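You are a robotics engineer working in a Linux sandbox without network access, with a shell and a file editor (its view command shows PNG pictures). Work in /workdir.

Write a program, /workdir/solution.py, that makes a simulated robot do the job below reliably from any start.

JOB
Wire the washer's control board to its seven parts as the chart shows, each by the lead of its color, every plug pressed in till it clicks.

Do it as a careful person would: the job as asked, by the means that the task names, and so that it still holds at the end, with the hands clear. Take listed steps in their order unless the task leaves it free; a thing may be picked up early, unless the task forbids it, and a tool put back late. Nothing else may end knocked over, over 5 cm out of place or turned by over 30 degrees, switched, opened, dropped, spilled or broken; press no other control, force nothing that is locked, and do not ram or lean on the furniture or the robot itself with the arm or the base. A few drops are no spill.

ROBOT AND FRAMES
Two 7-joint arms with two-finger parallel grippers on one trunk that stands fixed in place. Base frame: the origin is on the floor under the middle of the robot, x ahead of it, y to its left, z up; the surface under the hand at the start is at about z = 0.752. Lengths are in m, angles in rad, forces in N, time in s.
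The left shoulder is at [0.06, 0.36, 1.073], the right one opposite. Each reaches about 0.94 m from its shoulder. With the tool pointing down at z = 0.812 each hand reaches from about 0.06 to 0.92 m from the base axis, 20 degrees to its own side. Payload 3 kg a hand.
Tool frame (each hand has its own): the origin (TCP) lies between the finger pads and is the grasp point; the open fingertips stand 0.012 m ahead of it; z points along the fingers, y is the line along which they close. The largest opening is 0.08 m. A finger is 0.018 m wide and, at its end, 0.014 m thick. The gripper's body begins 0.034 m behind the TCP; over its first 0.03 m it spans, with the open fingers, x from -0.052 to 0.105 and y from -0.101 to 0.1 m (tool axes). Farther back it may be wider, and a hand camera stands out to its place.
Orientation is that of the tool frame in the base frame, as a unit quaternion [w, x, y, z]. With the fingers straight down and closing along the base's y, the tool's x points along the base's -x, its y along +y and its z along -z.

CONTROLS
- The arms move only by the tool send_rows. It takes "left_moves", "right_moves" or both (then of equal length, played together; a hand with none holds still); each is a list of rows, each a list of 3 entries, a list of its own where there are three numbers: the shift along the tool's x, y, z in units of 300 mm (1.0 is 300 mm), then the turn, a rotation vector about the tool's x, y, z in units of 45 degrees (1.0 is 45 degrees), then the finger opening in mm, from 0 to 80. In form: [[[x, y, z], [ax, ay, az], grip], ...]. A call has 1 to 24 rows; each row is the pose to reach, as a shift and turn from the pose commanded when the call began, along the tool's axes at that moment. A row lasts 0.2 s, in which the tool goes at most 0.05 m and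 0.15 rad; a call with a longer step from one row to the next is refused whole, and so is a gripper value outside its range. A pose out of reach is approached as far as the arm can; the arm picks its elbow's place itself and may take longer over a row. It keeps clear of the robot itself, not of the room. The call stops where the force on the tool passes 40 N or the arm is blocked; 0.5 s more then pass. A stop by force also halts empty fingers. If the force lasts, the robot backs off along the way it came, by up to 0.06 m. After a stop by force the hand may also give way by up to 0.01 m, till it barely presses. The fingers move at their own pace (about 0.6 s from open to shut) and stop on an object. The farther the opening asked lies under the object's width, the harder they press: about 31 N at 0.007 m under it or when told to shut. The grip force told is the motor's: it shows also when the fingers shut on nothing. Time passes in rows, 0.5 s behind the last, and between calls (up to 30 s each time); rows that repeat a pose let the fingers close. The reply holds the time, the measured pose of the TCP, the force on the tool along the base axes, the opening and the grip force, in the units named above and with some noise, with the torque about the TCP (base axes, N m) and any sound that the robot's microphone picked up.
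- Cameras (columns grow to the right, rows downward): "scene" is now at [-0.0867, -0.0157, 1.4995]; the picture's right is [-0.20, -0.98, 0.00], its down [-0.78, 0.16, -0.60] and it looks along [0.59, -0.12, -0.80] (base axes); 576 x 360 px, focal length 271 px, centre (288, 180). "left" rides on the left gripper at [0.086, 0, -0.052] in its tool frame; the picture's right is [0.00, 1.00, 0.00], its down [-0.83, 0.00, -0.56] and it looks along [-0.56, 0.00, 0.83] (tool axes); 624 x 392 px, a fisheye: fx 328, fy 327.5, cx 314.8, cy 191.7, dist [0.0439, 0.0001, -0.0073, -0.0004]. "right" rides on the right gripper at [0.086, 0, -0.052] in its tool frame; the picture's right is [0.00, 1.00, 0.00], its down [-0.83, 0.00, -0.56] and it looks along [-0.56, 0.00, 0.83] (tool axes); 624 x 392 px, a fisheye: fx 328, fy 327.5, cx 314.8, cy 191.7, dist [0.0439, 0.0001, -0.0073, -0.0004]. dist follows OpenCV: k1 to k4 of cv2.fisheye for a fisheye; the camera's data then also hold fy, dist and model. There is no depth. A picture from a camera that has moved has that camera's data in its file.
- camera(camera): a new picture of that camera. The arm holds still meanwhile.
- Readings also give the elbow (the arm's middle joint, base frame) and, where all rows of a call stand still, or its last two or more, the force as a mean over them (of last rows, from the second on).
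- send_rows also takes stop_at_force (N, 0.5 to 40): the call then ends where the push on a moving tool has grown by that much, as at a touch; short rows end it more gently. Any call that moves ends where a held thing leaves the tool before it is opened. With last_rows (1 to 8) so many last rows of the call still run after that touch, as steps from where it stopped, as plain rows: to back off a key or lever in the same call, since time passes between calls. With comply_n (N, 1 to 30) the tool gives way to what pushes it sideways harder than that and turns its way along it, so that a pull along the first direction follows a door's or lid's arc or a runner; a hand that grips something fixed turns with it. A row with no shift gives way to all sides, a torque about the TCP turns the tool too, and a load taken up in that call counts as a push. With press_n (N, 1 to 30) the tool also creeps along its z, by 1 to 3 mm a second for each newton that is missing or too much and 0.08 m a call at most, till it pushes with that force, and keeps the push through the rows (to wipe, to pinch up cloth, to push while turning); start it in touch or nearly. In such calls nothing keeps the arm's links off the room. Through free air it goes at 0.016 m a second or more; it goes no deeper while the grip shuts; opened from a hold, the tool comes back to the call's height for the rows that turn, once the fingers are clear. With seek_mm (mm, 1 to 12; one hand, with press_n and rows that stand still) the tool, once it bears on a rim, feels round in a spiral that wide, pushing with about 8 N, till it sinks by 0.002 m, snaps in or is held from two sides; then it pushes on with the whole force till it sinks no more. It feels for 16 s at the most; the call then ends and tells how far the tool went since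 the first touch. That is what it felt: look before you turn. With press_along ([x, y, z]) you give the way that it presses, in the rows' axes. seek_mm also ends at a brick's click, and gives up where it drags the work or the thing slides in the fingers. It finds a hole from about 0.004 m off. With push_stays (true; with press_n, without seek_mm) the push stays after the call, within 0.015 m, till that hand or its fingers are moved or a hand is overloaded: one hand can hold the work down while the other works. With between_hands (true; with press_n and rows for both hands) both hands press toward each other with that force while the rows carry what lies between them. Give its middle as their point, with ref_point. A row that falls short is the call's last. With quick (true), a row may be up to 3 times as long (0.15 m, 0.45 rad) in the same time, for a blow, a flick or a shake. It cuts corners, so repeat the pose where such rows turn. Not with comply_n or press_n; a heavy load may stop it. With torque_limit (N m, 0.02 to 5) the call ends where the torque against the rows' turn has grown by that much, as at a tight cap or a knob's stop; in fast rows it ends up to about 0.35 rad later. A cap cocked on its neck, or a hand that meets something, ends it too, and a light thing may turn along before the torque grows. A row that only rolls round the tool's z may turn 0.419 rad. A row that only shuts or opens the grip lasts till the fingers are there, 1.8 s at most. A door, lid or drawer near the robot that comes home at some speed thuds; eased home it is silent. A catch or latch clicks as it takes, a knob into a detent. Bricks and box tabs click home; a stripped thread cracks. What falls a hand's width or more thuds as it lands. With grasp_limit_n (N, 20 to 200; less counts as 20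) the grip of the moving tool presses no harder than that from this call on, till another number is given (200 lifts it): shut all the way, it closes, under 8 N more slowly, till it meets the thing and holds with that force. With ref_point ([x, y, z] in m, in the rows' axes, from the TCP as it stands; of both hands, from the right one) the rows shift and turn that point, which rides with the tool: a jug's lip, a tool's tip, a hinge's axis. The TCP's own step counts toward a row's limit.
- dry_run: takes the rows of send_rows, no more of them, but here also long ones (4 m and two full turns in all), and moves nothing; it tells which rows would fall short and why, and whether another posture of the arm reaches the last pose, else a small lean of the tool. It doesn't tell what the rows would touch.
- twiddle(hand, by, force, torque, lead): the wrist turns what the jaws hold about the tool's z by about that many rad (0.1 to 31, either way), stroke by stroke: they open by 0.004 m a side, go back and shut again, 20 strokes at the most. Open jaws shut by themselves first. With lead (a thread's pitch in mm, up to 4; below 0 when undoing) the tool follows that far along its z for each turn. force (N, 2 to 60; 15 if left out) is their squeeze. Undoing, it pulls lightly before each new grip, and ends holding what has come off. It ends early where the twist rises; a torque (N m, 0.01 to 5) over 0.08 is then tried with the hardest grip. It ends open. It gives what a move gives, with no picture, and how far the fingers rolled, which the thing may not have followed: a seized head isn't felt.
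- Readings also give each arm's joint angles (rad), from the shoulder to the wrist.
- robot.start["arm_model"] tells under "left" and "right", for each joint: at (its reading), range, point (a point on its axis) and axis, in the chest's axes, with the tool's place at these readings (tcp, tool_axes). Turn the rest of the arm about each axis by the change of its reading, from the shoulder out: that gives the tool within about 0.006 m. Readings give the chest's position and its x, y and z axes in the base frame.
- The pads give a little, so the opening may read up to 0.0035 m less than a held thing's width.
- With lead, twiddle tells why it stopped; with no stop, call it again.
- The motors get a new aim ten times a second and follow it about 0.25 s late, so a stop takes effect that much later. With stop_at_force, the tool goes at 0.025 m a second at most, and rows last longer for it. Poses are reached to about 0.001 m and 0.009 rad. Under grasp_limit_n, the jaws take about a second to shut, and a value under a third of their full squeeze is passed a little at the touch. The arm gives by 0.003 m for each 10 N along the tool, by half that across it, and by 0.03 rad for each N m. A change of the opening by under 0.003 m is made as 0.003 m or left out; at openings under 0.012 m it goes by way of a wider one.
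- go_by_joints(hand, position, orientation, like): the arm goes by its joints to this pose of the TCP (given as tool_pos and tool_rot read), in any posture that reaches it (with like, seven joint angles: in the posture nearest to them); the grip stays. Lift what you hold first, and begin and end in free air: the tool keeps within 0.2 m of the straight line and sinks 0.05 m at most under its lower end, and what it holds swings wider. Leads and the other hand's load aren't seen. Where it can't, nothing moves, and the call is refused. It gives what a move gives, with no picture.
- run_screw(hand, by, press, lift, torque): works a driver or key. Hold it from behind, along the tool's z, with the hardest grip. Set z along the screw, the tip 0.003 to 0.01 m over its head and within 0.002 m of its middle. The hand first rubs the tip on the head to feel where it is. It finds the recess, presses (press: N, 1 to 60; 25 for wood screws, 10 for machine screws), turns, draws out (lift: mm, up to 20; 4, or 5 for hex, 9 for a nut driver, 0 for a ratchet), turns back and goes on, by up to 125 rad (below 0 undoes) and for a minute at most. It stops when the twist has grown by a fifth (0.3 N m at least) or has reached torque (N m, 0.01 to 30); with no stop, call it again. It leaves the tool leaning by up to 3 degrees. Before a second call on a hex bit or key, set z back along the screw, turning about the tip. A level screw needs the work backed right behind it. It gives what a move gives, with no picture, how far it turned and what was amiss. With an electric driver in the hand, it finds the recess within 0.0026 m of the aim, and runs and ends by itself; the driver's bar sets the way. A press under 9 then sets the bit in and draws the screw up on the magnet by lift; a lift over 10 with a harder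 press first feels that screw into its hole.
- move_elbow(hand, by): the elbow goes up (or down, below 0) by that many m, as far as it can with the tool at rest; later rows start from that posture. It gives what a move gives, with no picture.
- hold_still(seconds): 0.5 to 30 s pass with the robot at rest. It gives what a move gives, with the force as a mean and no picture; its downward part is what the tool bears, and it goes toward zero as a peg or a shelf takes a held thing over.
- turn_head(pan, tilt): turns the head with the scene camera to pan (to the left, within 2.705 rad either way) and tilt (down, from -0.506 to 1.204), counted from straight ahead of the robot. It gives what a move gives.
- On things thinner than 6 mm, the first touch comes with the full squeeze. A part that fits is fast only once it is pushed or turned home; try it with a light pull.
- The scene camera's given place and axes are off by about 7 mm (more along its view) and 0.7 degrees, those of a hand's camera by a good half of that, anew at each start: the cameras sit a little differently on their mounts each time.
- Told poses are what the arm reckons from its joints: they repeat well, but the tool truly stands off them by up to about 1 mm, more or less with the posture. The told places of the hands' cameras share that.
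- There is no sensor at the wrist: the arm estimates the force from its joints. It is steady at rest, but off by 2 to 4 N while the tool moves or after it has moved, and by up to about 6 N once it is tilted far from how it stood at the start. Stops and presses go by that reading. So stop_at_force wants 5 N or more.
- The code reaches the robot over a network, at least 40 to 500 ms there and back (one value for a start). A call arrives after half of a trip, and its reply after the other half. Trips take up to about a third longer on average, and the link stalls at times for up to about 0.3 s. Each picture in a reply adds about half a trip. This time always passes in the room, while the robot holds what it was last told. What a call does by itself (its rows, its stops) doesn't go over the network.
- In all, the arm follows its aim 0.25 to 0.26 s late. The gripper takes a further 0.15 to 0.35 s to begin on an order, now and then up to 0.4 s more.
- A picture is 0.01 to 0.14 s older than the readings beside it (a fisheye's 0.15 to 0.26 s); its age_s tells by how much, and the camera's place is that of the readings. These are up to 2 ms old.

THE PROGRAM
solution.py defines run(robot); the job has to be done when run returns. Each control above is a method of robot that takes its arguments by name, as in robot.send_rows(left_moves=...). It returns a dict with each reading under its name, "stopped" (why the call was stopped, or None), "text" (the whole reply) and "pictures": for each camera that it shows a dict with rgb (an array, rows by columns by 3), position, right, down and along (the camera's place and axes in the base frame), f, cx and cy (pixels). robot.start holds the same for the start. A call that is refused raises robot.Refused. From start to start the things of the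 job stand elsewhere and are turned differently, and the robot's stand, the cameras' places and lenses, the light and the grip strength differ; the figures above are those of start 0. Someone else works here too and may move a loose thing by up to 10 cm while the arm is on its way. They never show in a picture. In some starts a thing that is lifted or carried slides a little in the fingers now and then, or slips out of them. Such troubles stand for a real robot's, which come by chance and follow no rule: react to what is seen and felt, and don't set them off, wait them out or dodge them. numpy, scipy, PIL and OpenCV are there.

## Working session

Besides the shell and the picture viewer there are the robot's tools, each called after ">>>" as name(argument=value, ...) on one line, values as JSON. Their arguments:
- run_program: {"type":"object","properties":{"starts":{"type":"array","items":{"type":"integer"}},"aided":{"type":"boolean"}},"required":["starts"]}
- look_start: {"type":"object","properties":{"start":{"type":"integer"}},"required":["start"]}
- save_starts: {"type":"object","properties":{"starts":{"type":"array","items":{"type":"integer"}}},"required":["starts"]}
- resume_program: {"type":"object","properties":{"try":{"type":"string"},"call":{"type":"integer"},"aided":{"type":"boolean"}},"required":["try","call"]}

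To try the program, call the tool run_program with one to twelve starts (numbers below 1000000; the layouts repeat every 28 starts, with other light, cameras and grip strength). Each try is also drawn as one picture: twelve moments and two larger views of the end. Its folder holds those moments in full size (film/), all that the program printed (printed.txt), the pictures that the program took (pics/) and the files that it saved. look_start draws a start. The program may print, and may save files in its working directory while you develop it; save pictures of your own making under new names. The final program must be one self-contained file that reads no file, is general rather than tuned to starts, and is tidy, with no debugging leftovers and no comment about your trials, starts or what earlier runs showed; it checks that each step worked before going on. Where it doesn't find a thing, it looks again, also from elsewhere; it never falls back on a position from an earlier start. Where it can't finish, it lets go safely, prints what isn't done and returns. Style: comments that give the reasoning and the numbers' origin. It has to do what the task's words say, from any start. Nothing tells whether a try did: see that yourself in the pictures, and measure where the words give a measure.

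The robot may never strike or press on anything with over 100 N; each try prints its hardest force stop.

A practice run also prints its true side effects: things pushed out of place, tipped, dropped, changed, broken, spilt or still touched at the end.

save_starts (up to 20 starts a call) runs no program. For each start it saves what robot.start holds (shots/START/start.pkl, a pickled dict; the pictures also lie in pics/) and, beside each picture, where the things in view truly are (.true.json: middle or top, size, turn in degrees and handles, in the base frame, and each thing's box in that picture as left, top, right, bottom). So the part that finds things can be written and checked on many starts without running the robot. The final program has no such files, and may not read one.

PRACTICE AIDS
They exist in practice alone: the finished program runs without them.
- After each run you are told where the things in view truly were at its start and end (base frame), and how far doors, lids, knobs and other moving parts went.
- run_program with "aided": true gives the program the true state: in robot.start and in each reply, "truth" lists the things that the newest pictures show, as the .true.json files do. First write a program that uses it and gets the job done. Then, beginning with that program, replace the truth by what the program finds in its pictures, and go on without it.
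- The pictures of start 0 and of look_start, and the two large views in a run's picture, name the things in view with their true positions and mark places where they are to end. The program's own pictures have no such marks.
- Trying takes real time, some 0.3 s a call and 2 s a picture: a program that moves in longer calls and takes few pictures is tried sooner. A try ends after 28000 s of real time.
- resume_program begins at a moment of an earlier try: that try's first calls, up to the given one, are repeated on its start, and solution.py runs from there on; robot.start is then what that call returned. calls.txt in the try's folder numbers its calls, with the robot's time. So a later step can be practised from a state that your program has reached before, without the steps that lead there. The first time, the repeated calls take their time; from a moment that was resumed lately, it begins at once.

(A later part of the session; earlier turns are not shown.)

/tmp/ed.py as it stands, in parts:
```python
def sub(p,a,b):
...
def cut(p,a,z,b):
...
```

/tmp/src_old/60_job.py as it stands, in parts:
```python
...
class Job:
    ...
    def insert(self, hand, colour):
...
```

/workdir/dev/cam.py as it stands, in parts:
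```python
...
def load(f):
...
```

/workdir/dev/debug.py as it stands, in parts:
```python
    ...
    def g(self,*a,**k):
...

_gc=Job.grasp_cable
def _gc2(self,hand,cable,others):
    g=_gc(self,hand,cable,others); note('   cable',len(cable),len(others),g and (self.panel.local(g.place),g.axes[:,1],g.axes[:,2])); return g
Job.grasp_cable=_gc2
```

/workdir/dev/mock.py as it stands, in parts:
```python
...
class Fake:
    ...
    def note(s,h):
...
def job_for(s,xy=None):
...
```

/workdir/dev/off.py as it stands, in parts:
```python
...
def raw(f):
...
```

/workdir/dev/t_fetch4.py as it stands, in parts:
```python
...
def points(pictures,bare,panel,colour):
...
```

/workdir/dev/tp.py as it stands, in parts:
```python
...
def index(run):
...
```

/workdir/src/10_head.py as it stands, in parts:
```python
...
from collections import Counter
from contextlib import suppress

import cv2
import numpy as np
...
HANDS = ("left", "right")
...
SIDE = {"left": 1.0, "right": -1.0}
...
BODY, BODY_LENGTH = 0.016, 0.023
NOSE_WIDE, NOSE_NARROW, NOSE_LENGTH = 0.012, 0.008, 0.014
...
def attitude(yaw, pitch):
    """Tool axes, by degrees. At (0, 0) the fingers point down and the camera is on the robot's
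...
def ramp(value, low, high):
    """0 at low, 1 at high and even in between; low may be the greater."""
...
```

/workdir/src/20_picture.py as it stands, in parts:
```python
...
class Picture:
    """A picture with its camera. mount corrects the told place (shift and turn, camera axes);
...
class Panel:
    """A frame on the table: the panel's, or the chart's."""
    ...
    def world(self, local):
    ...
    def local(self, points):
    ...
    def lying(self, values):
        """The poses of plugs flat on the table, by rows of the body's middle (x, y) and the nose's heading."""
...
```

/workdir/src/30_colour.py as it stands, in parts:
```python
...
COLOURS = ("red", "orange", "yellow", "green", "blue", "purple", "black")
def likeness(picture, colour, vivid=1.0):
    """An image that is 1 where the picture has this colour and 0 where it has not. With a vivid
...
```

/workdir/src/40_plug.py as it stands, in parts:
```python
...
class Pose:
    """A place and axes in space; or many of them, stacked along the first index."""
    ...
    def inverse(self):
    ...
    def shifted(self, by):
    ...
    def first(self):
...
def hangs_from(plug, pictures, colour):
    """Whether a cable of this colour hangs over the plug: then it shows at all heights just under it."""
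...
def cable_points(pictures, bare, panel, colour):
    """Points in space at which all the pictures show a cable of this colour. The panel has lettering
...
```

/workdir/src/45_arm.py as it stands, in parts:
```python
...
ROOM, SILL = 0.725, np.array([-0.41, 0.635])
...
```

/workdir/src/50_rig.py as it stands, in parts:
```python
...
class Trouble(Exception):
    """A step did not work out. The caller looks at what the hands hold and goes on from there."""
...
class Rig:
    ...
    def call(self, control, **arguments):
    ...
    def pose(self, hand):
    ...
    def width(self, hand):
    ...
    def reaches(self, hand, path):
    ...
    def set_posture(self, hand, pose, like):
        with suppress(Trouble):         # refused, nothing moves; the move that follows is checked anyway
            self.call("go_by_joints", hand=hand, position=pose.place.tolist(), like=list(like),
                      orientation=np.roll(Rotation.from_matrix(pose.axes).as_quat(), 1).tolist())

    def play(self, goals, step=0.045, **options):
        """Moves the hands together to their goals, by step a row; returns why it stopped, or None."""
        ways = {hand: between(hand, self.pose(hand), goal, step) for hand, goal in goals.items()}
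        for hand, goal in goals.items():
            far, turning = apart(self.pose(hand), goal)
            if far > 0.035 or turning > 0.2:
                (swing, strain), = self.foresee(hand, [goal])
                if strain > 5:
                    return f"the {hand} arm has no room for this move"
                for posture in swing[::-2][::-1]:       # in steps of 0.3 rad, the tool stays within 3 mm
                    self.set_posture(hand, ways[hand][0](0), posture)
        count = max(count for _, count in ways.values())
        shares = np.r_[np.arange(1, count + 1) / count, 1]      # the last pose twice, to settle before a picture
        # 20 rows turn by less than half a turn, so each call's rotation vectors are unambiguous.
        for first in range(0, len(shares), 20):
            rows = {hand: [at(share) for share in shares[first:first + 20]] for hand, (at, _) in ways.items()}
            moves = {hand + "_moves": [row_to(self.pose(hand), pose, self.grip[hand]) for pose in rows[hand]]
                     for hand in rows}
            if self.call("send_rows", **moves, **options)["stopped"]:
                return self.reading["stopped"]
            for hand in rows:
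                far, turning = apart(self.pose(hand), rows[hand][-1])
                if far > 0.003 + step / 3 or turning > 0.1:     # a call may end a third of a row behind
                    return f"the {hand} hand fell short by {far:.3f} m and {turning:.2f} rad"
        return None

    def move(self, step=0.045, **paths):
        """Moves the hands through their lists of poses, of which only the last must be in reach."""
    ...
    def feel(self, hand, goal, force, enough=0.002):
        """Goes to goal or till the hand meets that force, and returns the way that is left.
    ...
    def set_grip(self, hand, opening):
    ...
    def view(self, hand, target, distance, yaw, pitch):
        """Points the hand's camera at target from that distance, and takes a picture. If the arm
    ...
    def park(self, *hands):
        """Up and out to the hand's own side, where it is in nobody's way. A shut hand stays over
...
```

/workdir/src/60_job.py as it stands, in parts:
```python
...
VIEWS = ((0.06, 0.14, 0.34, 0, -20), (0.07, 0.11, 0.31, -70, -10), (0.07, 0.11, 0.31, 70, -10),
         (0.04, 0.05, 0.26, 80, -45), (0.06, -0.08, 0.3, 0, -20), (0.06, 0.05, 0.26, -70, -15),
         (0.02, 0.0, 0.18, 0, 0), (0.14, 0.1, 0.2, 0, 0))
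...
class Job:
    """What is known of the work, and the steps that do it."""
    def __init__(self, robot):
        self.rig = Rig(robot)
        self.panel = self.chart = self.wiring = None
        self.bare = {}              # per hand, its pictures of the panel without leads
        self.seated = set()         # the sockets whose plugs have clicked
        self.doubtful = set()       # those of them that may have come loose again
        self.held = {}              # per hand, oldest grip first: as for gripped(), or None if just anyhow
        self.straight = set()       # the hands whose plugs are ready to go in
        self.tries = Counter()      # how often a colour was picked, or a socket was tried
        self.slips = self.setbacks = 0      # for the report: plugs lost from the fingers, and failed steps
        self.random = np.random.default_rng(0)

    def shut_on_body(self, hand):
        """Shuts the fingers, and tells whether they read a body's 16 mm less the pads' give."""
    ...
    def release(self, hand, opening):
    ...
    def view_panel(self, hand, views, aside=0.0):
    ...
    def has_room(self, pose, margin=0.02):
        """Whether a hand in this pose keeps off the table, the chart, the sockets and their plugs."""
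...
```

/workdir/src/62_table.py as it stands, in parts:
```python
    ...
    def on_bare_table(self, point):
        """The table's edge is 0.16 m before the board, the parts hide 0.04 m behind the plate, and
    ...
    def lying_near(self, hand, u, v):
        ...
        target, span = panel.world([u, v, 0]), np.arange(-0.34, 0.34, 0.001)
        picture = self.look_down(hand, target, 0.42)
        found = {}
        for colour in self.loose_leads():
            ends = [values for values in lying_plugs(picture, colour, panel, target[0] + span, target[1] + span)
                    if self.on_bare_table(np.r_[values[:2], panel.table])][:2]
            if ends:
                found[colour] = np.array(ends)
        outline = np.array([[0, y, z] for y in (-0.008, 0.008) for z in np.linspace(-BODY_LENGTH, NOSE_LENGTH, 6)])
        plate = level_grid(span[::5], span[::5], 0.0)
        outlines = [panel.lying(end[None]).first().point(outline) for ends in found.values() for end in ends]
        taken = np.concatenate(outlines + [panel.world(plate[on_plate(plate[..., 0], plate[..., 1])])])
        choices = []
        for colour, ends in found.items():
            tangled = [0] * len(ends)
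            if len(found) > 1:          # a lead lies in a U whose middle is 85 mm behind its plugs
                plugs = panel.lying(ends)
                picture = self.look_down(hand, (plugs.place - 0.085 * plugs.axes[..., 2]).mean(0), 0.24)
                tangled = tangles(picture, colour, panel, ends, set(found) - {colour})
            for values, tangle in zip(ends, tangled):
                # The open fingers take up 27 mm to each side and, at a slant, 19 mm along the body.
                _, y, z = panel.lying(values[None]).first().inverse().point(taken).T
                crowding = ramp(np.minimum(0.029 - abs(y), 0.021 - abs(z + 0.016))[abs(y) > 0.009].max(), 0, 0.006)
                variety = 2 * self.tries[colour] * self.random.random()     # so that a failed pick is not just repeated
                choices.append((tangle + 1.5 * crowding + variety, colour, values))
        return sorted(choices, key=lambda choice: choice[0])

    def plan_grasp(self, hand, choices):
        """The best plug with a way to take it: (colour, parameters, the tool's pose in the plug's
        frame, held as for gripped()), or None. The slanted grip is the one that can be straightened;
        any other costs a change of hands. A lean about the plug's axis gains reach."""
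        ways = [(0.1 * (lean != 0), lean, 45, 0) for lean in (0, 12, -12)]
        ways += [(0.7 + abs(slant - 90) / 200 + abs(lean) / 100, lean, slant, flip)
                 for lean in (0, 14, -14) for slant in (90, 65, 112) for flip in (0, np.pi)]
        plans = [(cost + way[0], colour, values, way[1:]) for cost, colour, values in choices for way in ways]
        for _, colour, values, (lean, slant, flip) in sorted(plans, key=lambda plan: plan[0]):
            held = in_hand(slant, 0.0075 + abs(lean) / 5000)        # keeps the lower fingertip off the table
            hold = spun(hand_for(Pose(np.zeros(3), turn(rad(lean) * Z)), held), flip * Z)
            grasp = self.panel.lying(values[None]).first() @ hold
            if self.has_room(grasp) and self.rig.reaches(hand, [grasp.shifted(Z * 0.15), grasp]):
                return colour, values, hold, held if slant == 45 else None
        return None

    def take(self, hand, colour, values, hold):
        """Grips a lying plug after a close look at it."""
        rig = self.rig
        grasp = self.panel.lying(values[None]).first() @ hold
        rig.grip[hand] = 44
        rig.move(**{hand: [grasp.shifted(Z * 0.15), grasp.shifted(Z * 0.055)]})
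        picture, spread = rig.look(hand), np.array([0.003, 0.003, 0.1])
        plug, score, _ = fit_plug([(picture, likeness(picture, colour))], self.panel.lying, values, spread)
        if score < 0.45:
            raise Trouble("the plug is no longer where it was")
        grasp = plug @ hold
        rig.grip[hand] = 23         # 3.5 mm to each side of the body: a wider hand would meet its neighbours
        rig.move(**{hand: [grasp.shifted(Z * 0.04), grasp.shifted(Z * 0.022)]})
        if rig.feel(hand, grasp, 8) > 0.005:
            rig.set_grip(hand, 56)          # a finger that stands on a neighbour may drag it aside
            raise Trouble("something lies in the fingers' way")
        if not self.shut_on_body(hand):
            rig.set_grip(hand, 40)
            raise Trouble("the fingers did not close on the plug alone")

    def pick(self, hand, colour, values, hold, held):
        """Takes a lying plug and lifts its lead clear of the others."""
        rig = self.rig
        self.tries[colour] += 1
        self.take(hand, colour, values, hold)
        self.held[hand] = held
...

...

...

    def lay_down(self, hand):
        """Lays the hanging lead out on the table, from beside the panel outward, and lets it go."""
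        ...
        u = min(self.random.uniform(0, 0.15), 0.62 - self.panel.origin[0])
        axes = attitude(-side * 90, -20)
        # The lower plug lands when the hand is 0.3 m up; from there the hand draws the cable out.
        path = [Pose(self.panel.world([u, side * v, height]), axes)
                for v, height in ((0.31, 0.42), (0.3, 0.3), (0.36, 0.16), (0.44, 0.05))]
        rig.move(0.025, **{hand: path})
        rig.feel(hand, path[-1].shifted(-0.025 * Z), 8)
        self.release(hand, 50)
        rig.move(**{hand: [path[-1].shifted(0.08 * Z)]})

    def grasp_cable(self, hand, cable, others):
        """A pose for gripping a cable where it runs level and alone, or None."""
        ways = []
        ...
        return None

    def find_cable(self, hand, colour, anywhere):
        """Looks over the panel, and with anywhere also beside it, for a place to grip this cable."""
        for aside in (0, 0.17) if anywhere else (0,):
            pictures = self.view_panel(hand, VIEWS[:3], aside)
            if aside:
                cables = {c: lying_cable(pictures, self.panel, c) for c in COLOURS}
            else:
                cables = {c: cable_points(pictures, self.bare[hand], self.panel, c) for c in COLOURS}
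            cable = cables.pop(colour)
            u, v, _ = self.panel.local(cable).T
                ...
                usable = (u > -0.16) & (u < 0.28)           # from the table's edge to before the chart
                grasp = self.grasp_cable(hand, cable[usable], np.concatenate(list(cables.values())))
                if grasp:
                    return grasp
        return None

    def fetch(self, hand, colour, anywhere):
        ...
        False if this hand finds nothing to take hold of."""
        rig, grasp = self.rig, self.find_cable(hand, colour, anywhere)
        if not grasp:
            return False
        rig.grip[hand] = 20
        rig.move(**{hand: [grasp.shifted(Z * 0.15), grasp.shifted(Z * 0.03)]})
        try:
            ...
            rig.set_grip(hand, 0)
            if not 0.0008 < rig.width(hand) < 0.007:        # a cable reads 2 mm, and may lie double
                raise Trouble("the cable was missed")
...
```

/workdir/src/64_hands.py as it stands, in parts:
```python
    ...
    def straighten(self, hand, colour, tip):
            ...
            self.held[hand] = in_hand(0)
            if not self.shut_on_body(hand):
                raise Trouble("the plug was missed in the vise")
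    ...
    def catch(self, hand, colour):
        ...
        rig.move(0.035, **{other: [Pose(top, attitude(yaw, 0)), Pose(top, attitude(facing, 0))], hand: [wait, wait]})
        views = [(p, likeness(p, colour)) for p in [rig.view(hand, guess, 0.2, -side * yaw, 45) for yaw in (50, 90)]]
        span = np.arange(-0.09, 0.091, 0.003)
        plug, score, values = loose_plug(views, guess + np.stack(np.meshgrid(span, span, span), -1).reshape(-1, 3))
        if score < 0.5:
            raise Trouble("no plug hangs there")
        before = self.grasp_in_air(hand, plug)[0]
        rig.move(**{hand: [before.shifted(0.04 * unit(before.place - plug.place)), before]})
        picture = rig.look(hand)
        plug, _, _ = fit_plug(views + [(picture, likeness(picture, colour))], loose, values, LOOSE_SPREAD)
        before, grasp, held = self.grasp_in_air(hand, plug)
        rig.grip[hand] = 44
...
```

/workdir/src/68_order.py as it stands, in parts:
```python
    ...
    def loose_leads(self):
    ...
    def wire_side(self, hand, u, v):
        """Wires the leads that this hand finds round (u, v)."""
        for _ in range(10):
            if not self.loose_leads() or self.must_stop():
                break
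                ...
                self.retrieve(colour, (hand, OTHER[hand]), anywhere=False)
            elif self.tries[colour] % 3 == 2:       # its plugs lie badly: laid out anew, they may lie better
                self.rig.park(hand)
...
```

View /workdir/v/a.png

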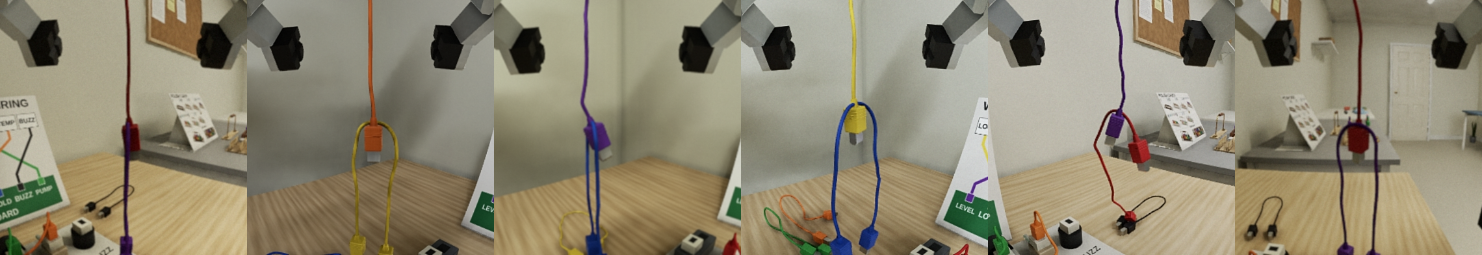

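```bash
cd /workdir && python3 - <<'E'
exec(open('dev/ed.py').read())
# riders
sub('src/64_hands.py','''        views = [(p, likeness(p, colour)) for p in [rig.view(hand, guess, 0.2, -side * yaw, 45) for yaw in (50, 90)]]
        span = np.arange(-0.09, 0.091, 0.003)
''','''        pictures = [rig.view(hand, guess, 0.2, -side * yaw, 45) for yaw in (50, 90)]
        views, span = [(p, likeness(p, colour)) for p in pictures], np.arange(-0.09, 0.091, 0.003)
''')
sub('src/64_hands.py','''            raise Trouble("no plug hangs there")
''','''            raise Trouble("no plug hangs there")
        if self.tries[colour] < 5 and any(hangs_from(plug, pictures, c) for c in self.loose_leads() if c != colour):
            rig.park(hand)
            self.lay_down(other)        # it would fall between the sockets, where it is hard to get at
            raise Trouble("a second lead has come along")
''')
# a blocked swing is not pushed on
sub('src/50_rig.py','''                    self.set_posture(hand, ways[hand][0](0), posture)
''','''                    if self.set_posture(hand, ways[hand][0](0), posture):
                        break
''')
sub('src/50_rig.py','''        with suppress(Trouble):         # refused, nothing moves; the move that follows is checked anyway
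            self.call("go_by_joints", hand=hand, position=pose.place.tolist(), like=list(like),
                      orientation=np.roll(Rotation.from_matrix(pose.axes).as_quat(), 1).tolist())
''','''        """Takes the hand to pose, with the joints as near to like as may be; returns why it stopped, or None."""
        with suppress(Trouble):         # refused, nothing moves; the move that follows is checked anyway
            return self.call("go_by_joints", hand=hand, position=pose.place.tolist(), like=list(like),
                             orientation=np.roll(Rotation.from_matrix(pose.axes).as_quat(), 1).tolist())["stopped"]
        return None
''')
# crowding and drawing aside
sub('src/60_job.py','''        self.seated = set() ''','''        self.taken = None           # points of the plate and of the plugs that were last seen lying
        self.seated = set() ''')
T='src/62_table.py'
sub(T,"for y in (-0.008, 0.008) for z in np.linspace(-BODY_LENGTH, NOSE_LENGTH, 6)])","for y in (-0.008, 0, 0.008) for z in np.linspace(-BODY_LENGTH, NOSE_LENGTH, 6)])")
sub(T,"        taken = np.concatenate(outlines","        self.taken = np.concatenate(outlines")
cut(T,"                # The open fingers take up 27 mm","                variety =","                crowding = ramp(self.crowding(values)[0], -0.002, 0.004)\n")
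sub(T,"    def plan_grasp(",'''    def crowding(self, values):
        """How deep something reaches into the fingers' room beside this lying plug, and from which side.
        The open fingers take up 27 mm to each side and, at a slant, 19 mm each way along the body."""
        _, y, z = self.panel.lying(values[None]).first().inverse().point(self.taken).T
        depth = np.where(abs(y) > 0.009, np.minimum(0.027 - abs(y), 0.019 - abs(z + 0.016)), -1)
        return depth.max(), np.sign(y[depth.argmax()])

    def plan_grasp(''')
cut(T,"        grasp = plug @ hold\n","        if not self.shut_on_body(hand):",'''        grasp, (depth, side) = plug @ hold, self.crowding(values)
        rig.grip[hand] = 23         # 3.5 mm to each side of the body: a wider hand would meet its neighbours
        rig.move(**{hand: [grasp.shifted(Z * 0.04), grasp.shifted(Z * 0.022)]})
        # Every other try goes down even in a crowd, since a neighbour may give way.
        if (depth > 0.004 and self.tries[colour] % 2) or rig.feel(hand, grasp, 8) > 0.005:
            self.draw_aside(hand, plug, grasp, -side if depth > -0.005 else self.random.choice([-1, 1]))
            raise Trouble("something lies in the fingers' way")
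''')
sub(T,"    def pick(",'''    def draw_aside(self, hand, plug, grasp, side):
        """Draws a lying plug to that side by its cable, beside which the fingers have more room."""
        rig, (_, across, along) = self.rig, plug.axes.T
        grasp = grasp.shifted(-0.03 * along)        # the fingers end behind the neighbour's boot
        shift = 0.025 * side * across - 0.015 * along
        if not self.on_bare_table(plug.place + 1.5 * shift):
            shift = -0.04 * along
        rig.grip[hand] = 13
        rig.move(**{hand: [rig.pose(hand).shifted(Z * 0.01), grasp.shifted(Z * 0.025)]})
        rig.feel(hand, grasp, 8)
        rig.set_grip(hand, 0)
        rig.feel(hand, rig.pose(hand).shifted(shift + 0.004 * Z), 8)
        rig.set_grip(hand, 16)

    def pick(''')
cut(T,"        axes = attitude(-side * 90, -20)\n","    def grasp_cable",'''        # The lower plug lands when the hand is 0.3 m up; from there the hand draws the cable out.
        # The fingers close along that way: across it, one end of the cable would wrap round a finger.
        path = [Pose(self.panel.world([u, side * v, height]), attitude(0, 0))
                for v, height in ((0.31, 0.5), (0.3, 0.3), (0.35, 0.17), (0.41, 0.1))]
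        rig.move(0.025, **{hand: path})
        rig.feel(hand, path[-1].shifted([0, side * 0.02, -0.045]), 8)       # a plug may stand under the fingers
        self.release(hand, 36)
        rig.move(**{hand: [path[-1].shifted([0, side * 0.02, 0.06])]})

''')
cut(T,"    def grasp_cable","    def find_cable",'''    def grasp_cable(self, hand, colour, cable, others):
        """A pose and an opening for gripping a cable, best where it runs straight and alone; or None."""
        ways = []
        for point in self.random.permutation(cable)[:200]:
            near = np.linalg.norm(cable - point, axis=1)
            middle = cable[near < 0.008].mean(0)
            spreads, axes = np.linalg.eigh(np.cov(np.r_[cable[near < 0.02], [point]][:, :2].T))
            # 40 mm of a straight cable spread by 11 mm along it and 1 mm across. Black lettering and
            # shadows are shorter and wider; in colour, what is wider is a bend or a cable that lies double.
            across, along = np.sqrt(abs(spreads))
            if along < 0.008 or across > (0.002 if colour == "black" else 0.005):
                continue
            # The blurred rim of a cable may pass for another colour, but with fewer points.
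            if (np.linalg.norm(others - point, axis=1) < 0.008).sum() > (near < 0.008).sum():
                continue
            gap = np.linalg.norm((others - middle)[:, :2], axis=1).min(initial=0.03)
            place, heading = middle + 0.009 * Z, np.degrees(np.arctan2(axes[1, 1], axes[0, 1]))
            # Between the rows the hand fits only lengthwise, so it may have to stand far askew to the cable.
            for askew, opening in ((0, 20), (20, 21), (-20, 21), (40, 30), (-40, 30), (62, 58), (-62, 58)):
                cost = opening / 10 + 300 * across - 100 * gap
                ways += [(cost + self.random.random(), (place, heading + askew + flip, pitch), opening)
                         for flip in (0, 180) for pitch in (0, -15)]
        grasps = ((Pose(place, attitude(yaw, pitch)), opening)
                  for _, (place, yaw, pitch), opening in sorted(ways, key=lambda way: way[0]))
        for grasp, opening in islice((way for way in grasps if self.has_room(way[0], 0.004)), 40):
            if self.rig.reaches(hand, [grasp.shifted(Z * 0.15), grasp]):
                return grasp.shifted(-0.004 * Z), opening
        return None

''')
sub(T,'''            pictures = self.view_panel(hand, VIEWS[:3], aside)
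            if aside:
''','''            pictures = self.view_panel(hand, VIEWS[:3], aside)
            if aside:
''')
sub(T,'''            else:
                cables = {c: cable_points(''','''            else:
                # The three views stand in one line along the rows; a flatter one tells the height of
                # a cable that runs that way too.
                pictures += self.view_panel(hand, [(0.08, 0.11, 0.33, 0, -3)])
                cables = {c: cable_points(''')
sub(T,'''                grasp = self.grasp_cable(hand, cable[usable], np.concatenate(list(cables.values())))
                if grasp:
                    return grasp
''','''                way = self.grasp_cable(hand, colour, cable[usable], np.concatenate(list(cables.values())))
                if way:
                    return way
''')
sub(T,'''        rig, grasp = self.rig, self.find_cable(hand, colour, anywhere)
        if not grasp:
            return False
        rig.grip[hand] = 20
''','''        rig, way = self.rig, self.find_cable(hand, colour, anywhere)
        if not way:
            return False
        grasp, rig.grip[hand] = way
''')
sub(T,"rig.width(hand) < 0.007:        # a cable reads 2 mm, and may lie double","rig.width(hand) < 0.009:        # a cable reads 2 mm, and may lie double")
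sub('src/10_head.py',"from contextlib import suppress\n","from contextlib import suppress\nfrom itertools import islice\n")
sub('src/68_order.py',"for _ in range(10):\n            if not self.loose","for _ in range(16):\n            if not self.loose")
sub('src/68_order.py',"self.tries[colour] % 3 == 2: ","self.tries[colour] % 5 == 0: ")
cut('dev/debug.py',"_gc=Job.grasp_cable","",'''_gc=Job.grasp_cable
def _gc2(self,hand,colour,cable,others):
    w=_gc(self,hand,colour,cable,others); g=w and w[0]; note('   cable',len(cable),len(others),g and (self.panel.local(g.place),g.axes[:,1],g.axes[:,2],w[1])); return w
Job.grasp_cable=_gc2
''')
sub('dev/debug.py',"'shed',","'draw_aside',")
E
dev/mk.sh; cat > dev/t44.py <<'E'
__name__='x'; exec(open('/workdir/dev/mock.py').read()); sys.path.insert(0,'/workdir/dev')
exec(open('/workdir/src/30_colour.py').read())
from tp import index
run='034_start2033'; S=pickle.load(open(f'/workdir/dev/state_{run}.pkl','rb')); I={n:f for n,t,f in index(run)}
j,f=job_for(0,np.array([.455,-.1])); j.panel=Panel(*S['panel']); j.chart=Panel(*S['chart']); j.seated=set(range(14))-{0,9}; h='left'
for k in HANDS: j.rig.arms[k].limit=ROOM+SIDE[k]*-.1; j.rig.arms[k].sill=SILL+[.455,-.1]
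j.rig.park(*HANDS)
ps=[Picture(raw(I[n]),S['mount'][h],S['white'][h]) for n in (776,778,780,751)]; bare=[Picture(d,S['mount'][h],S['white'][h]) for d in S['bare'][h]]
for pp in (ps[:3],ps):
    C={c:cable_points(pp,bare,j.panel,c) for c in COLOURS}; c=C.pop('purple'); L=j.panel.local(c); print(len(c),np.percentile(L[:,2],[0,10,50,90,100]))
    for cc in (c,c[L[:,2]<.02]):
        t=time.time(); w=j.grasp_cable(h,'purple',cc,np.concatenate(list(C.values()))); print(time.time()-t,w and (j.panel.local(w[0].place),w[0].axes[:,1],w[0].axes[:,2],w[1]))
E
python3 dev/t44.py
```

```text
1523 solution.py
8503 [-0.      0.009   0.027   0.054   0.0825]
0.16370558738708496 (array([0.0758, 0.1314, 0.0667]), array([-0.9851,  0.1719,  0.    ]), array([-0.0445, -0.255 , -0.9659]), 20)
0.31509852409362793 (array([0.0842, 0.1235, 0.021 ]), array([-0.4537, -0.8911,  0.    ]), array([ 0.2306, -0.1174, -0.9659]), 58)
8054 [-0.      0.009   0.027   0.052   0.0825]
0.14309024810791016 (array([0.0752, 0.1321, 0.0696]), array([-0.9844,  0.176 ,  0.    ]), array([ 0.,  0., -1.]), 20)
0.292325496673584 (array([0.0887, 0.1208, 0.0214]), array([-0.4169, -0.9089,  0.    ]), array([ 0.2352, -0.1079, -0.9659]), 58)
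```

```bash
cd /workdir; ls; wc -l src/*
```

```text
dev
keep
pics
runs
shots
solution.py
src
start0
v
   78 src/10_head.py
  182 src/20_picture.py
   30 src/30_colour.py
   36 src/35_chart.py
  195 src/40_plug.py
   99 src/45_arm.py
  169 src/50_rig.py
  119 src/60_job.py
  212 src/62_table.py
  110 src/64_hands.py
  139 src/66_plugging.py
  154 src/68_order.py
 1523 total
```

```bash
cd /workdir; cat src/10_head* src/20_picture* src/30_colour*
```

```text
"""Wires a washer's control board to its seven parts.

The leads lie flat, the sockets face up, and a hand cannot take a lying plug from behind. So:
one hand takes a plug at a slant; the other holds its metal nose like a vise while the first
takes it anew from behind; the second plug now hangs free and the other hand takes it there.
The first plug goes in, the second is straightened in the same way and goes in too.
"""
from collections import Counter
from contextlib import suppress
from itertools import islice

import cv2
import numpy as np
from scipy.optimize import least_squares, linear_sum_assignment
from scipy.spatial.transform import Rotation

HANDS = ("left", "right")
OTHER = {"left": "right", "right": "left"}
SIDE = {"left": 1.0, "right": -1.0}
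X, Y, Z = np.eye(3)

# The panel, as measured with the hand cameras. Its frame: the origin lies on the table under the
# board's middle socket, x points to the row of parts and y to the left. Sockets 0 to 6 are the
# board's and 7 to 13 the parts', each row from left to right; the places are the holes' mouths.
SOCKETS = np.array([[0.0, 0.042 * (3 - i), 0.039] for i in range(7)]
                   + [[0.155, 0.062 * (3 - i), 0.0586] for i in range(7)])
TABLE_Z = 0.74          # a standard table; the survey checks it against the sockets' height

# The plug, measured likewise. Its frame: the origin is the middle of the body's front face,
# z points along the nose and x along the nose's wide side.
BODY, BODY_LENGTH = 0.016, 0.023
NOSE_WIDE, NOSE_NARROW, NOSE_LENGTH = 0.012, 0.008, 0.014


def on_plate(u, v):
    """Whether places in the panel's frame are over its base plate, which is 10 mm thick."""
    return (u > -0.05) & (u < 0.22) & (abs(v) < 0.225)


def rad(degrees):
    return np.radians(degrees)


def turn(vector):
    """The rotation matrix of a rotation vector, or of each in an array."""
    return Rotation.from_rotvec(vector).as_matrix()


def turn_vector(matrix):
    return Rotation.from_matrix(matrix).as_rotvec()


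def unit(v):
    return v / (np.linalg.norm(v, axis=-1, keepdims=True) + 1e-12)


def attitude(yaw, pitch):
    """Tool axes, by degrees. At (0, 0) the fingers point down and the camera is on the robot's
    side; a positive pitch swings the fingers ahead and the camera down."""
    return turn(rad(yaw) * Z) @ turn(-rad(pitch) * Y) @ np.diag([-1.0, 1.0, -1.0])


def ramp(value, low, high):
    """0 at low, 1 at high and even in between; low may be the greater."""
    return np.clip((value - low) / (high - low), 0, 1)


def search(score, start, spread, rounds=12, count=200):
    """The parameters with the best score, by drawing clouds that close in on their best tenth.
    score takes an array of parameter rows and the share of the rounds that is done."""
    random = np.random.default_rng(0)
    best, cloud = np.array(start, float), np.diag(np.square(spread))
    for k in range(rounds):
        tried = random.multivariate_normal(best, cloud, count)
        tried[0] = best
        top = tried[np.argsort(-score(tried, k / (rounds - 1)))[:count // 10]]
        best, cloud = top.mean(0), 0.75 * np.cov(top.T) + 0.35 * cloud
    return best


# ---------------------------------------------------------------------------- pictures

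class Picture:
    """A picture with its camera. mount corrects the told place (shift and turn, camera axes);
    white is the colour that this camera gives to grey things."""

    def __init__(self, data, mount=np.zeros(6), white=np.ones(3)):
        self.data = data
        self.rgb = np.ascontiguousarray(data["rgb"] / white, np.float32)
        self.size = np.array(self.rgb.shape[1::-1])
        u, _, vt = np.linalg.svd(np.stack([data["right"], data["down"], data["along"]], 1))
        self.told = np.array(data["position"]), u @ vt
        self.focal = np.array([data["f"], data.get("fy", data["f"])])
        self.centre = np.array([data["cx"], data["cy"]])
        self.dist = data.get("dist")
        self.set_mount(mount)

    def set_mount(self, mount):
        place, axes = self.told
        self.place, self.axes = place + axes @ mount[:3], axes @ turn(mount[3:])

    def _stretch(self, angle):
        k, a2 = self.dist, angle * angle
        return 1 + a2 * (k[0] + a2 * (k[1] + a2 * (k[2] + a2 * k[3])))

    def project(self, points):
        q = (points - self.place) @ self.axes
        if self.dist is None:
            return self.centre + self.focal * q[..., :2] / np.maximum(q[..., 2:], 1e-3)
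        r = np.hypot(q[..., :1], q[..., 1:2]) + 1e-9
        angle = np.minimum(np.arctan2(r, q[..., 2:]), 1.5)
        return self.centre + self.focal * q[..., :2] * (angle * self._stretch(angle) / r)

    def ray(self, pixels):
        xy = (np.asarray(pixels, float) - self.centre) / self.focal
        r = np.linalg.norm(xy, axis=-1, keepdims=True) + 1e-9
        if self.dist is None:
            angle = np.arctan(r)
        else:
            angle = r
            for _ in range(6):
                angle = r / self._stretch(angle)
        return np.concatenate([xy * np.sin(angle) / r, np.cos(angle)], -1) @ self.axes.T

    def at_height(self, pixels, z):
        d = self.ray(pixels)
        return self.place + d * (z - self.place[2]) / d[..., 2:]

    def shows(self, points, margin=2):
        uv = self.project(points)
        return np.all((uv > margin) & (uv < self.size - 1 - margin), -1)

    def hide_pads(self, tool, opening):
        """Paints the fingers' black pads grey, since they would pass for a black plug."""
        for side in (1, -1):
            pad = [[x, side * (opening / 2 + y), z]         # a finger's end, with 2 mm to spare
                   for x in (-0.011, 0.011) for y in (-0.002, 0.017) for z in (-0.014, 0.014)]
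            cv2.fillConvexPoly(self.rgb, cv2.convexHull(np.int32(self.project(tool.point(pad)))), (128, 128, 128))

    def at(self, points, image=None):
        """What the picture (or an image derived from it) shows at these points in space."""
        return sample(self.rgb if image is None else image, self.project(points))


def sample(image, pixels):
    flat = pixels.reshape(-1, 2).astype(np.float32)
    count = len(flat)
    # cv2.remap takes only maps with sides under 32767, so the list is folded into rows.
    flat = np.concatenate([flat, np.zeros((-count % 512, 2), np.float32)]).reshape(-1, 512, 2)
    values = cv2.remap(image, flat, None, cv2.INTER_LINEAR, borderMode=cv2.BORDER_REPLICATE)
    return values.reshape((-1,) + image.shape[2:])[:count].reshape(pixels.shape[:-1] + image.shape[2:])


def level_grid(xs, ys, z):
    gx, gy = np.meshgrid(xs, ys, indexing="ij")
    return np.stack([gx, gy, np.full_like(gx, z)], -1)


# ---------------------------------------------------------------------------- the panel

class Panel:
    """A frame on the table: the panel's, or the chart's."""

    def __init__(self, x, y, z, yaw):
        self.values = np.array([x, y, z, yaw])
        self.origin, self.axes, self.yaw = self.values[:3], turn(yaw * Z), np.degrees(yaw)
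        self.sockets = self.world(SOCKETS)
        # The cameras tell a height to 3 mm; within that, the standard height is the better value.
        self.table = np.clip(TABLE_Z, z - 0.003, z + 0.003)

    def world(self, local):
        return self.origin + np.asarray(local, float) @ self.axes.T

    def local(self, points):
        return (points - self.origin) @ self.axes

    def lying(self, values):
        """The poses of plugs flat on the table, by rows of the body's middle (x, y) and the nose's heading."""
        axes = turn(values[:, 2:3] * Z) @ np.stack([Z, -Y, X], 1)
        return Pose(np.insert(values[:, :2], 2, self.table + BODY / 2, 1) + axes[..., 2] * BODY_LENGTH / 2, axes)


def find_panel(picture):
    """The panel's rough place, from the pattern of 14 dark holes in white blocks, and how many
    holes' worth of that pattern were seen there."""
    step = 0.002
    xs, ys = np.arange(0.15, 1.0, step), np.arange(-0.6, 0.6, step)
    holes = []
    for z in SOCKETS[[0, 7], 2]:
        light = np.log(picture.at(level_grid(xs, ys, TABLE_Z + z)).min(-1) + 20)
        smooth = cv2.blur(light, (3, 3))
        rim = np.min([np.roll(smooth, s, (0, 1)) for s in ((0, 4), (0, -4), (4, 0), (-5, 0))], 0)
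        holes.append(cv2.dilate(ramp(rim - cv2.blur(light, (3, 4)), 0, 0.5), np.ones((3, 3))))
    best, panel = -1.0, None
    for yaw in rad(np.arange(-40, 41)):
        shifts = np.round(SOCKETS @ turn(yaw * Z).T / step).astype(int)
        score = sum(np.roll(holes[k // 7], -s[:2], (0, 1)) for k, s in enumerate(shifts))
        score = cv2.blur(score, (2, 2))
        i, j = np.unravel_index(score.argmax(), score.shape)
        if score[i, j] > best:
            best, panel = score[i, j], Panel(xs[i], ys[j], TABLE_Z, yaw)
    return panel, best


def hole_pixel(picture, guess):
    """The pixel of the middle of the hole that lies within 8 mm of guess, or None."""
    span = np.arange(-24, 25) * 0.0004
    patch = level_grid(span, span, 0.0)
    for _ in range(5):
        if not picture.shows(guess + patch[::48, ::48]).all():
            return None
        grey = picture.at(guess + patch).mean(-1)
        dark, light = np.percentile(grey, [5, 75])
        if light < 1.6 * dark + 10:
            return None
        weight = ramp(grey, (dark + 5 * light) / 6 * 0.8 + dark * 0.2, (5 * dark + light) / 6)
        guess = guess + np.average(patch.reshape(-1, 3), 0, weight.ravel())
    # The hole measures 9 by 12.5 mm; anything dark at the patch's rim is something in the way.
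    clear = max(weight[[0, -1]].max(), weight[:, [0, -1]].max()) < 0.4
    return picture.project(guess) if clear and 80 < weight.sum() * 0.16 < 150 else None


def calibrate(views, panel):
    """Fits the panel's place and both cameras' mounts to the holes in all views at once.
    Returns None if too few holes were seen, or if they miss their places by over a pixel."""
    seen = []
    for hand in HANDS:
        for picture in views[hand]:
            # The mount's error may put the holes 1 cm off, so each view is first matched alone.
            span = np.arange(-10, 11) * 0.002
            shifts = level_grid(span, span, 0.0).reshape(-1, 1, 3)
            light = np.log(cv2.GaussianBlur(picture.rgb.min(-1), (0, 0), 1.5) + 20)
            places = panel.sockets + shifts
            rim = np.min([picture.at(places + d, light) for d in (X * 0.009, X * -0.009, Y * 0.008, Y * -0.008)], 0)
            shift = shifts[np.clip(rim - picture.at(places, light), 0, 1).sum(1).argmax(), 0]
            pixels = {k: hole_pixel(picture, s + shift) for k, s in enumerate(panel.sockets)}
            found = [k for k in pixels if pixels[k] is not None]
            if len(found) >= 5:
                seen.append((hand, picture, found, np.array([pixels[k] for k in found])))
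    if min(sum(s[0] == hand for s in seen) for hand in HANDS) < 3:
        return None

    def misses(x):
        sockets, rows = Panel(*x[:4]).sockets, []
        for hand, picture, found, pixels in seen:
            picture.set_mount(x[4:10] if hand == "left" else x[10:])
            rows.append((picture.project(sockets[found]) - pixels).ravel())
        return np.concatenate(rows)

    fit = least_squares(misses, np.r_[panel.values, np.zeros(12)], x_scale=0.001, loss="soft_l1", f_scale=0.5)
    if np.median(abs(fit.fun)) > 1:
        return None
    return Panel(*fit.x[:4]), {"left": fit.x[4:10], "right": fit.x[10:]}


def white_of(picture, panel):
    """This camera's colour for the grey plate, read on the bare strip between the rows."""
    strip = panel.world(level_grid(np.linspace(0.06, 0.085, 6), np.linspace(-0.15, 0.15, 30), 0.01))
    colour = np.median(picture.at(strip).reshape(-1, 3), 0)
    return colour / colour.mean()


# ---------------------------------------------------------------------------- colours

# Per colour: the hues (degrees) where it begins, is sure, is still sure and ends, and the
# saturations where it begins and is sure. The bounds lie halfway to the neighbours; the wooden
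# top has a hue of 37 and a saturation up to 0.45. "board" is the green of the control board.
HUES = {"red": (-26, -14, 7, 14, 0.35, 0.6), "orange": (10, 16, 27, 33, 0.45, 0.65),
        "yellow": (42, 49, 62, 72, 0.3, 0.52), "green": (75, 110, 133, 146, 0.22, 0.48),
        "blue": (195, 210, 235, 247, 0.2, 0.5), "purple": (246, 258, 285, 320, 0.2, 0.48),
        "board": (110, 130, 150, 170, 0.25, 0.45)}
COLOURS = ("red", "orange", "yellow", "green", "blue", "purple", "black")


def likeness(picture, colour, vivid=1.0):
    """An image that is 1 where the picture has this colour and 0 where it has not. With a vivid
    over 1, paler shades count too."""
    hue, saturation, value = np.moveaxis(cv2.cvtColor(picture.rgb, cv2.COLOR_RGB2HSV), -1, 0)
    light = value / np.percentile(value, 80)        # the exposure changes from picture to picture
    if colour == "black":
        return ramp(light / vivid, 0.5, 0.22) * ramp(saturation * light / vivid, 0.16, 0.09)
    begin, sure, last, end, pale, full = HUES[colour]
    hue = (hue - begin) % 360 + begin
    return (ramp(hue, begin, sure) * ramp(hue, end, last) * ramp(saturation * vivid, pale, full)
            * ramp(light, 0.06, 0.14))


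def cable_likeness(picture, colour):
    """The lens blurs a thin cable into its ground, which pales black the most."""
    return likeness(picture, colour, vivid=1.7 if colour == "black" else 1.2)
```

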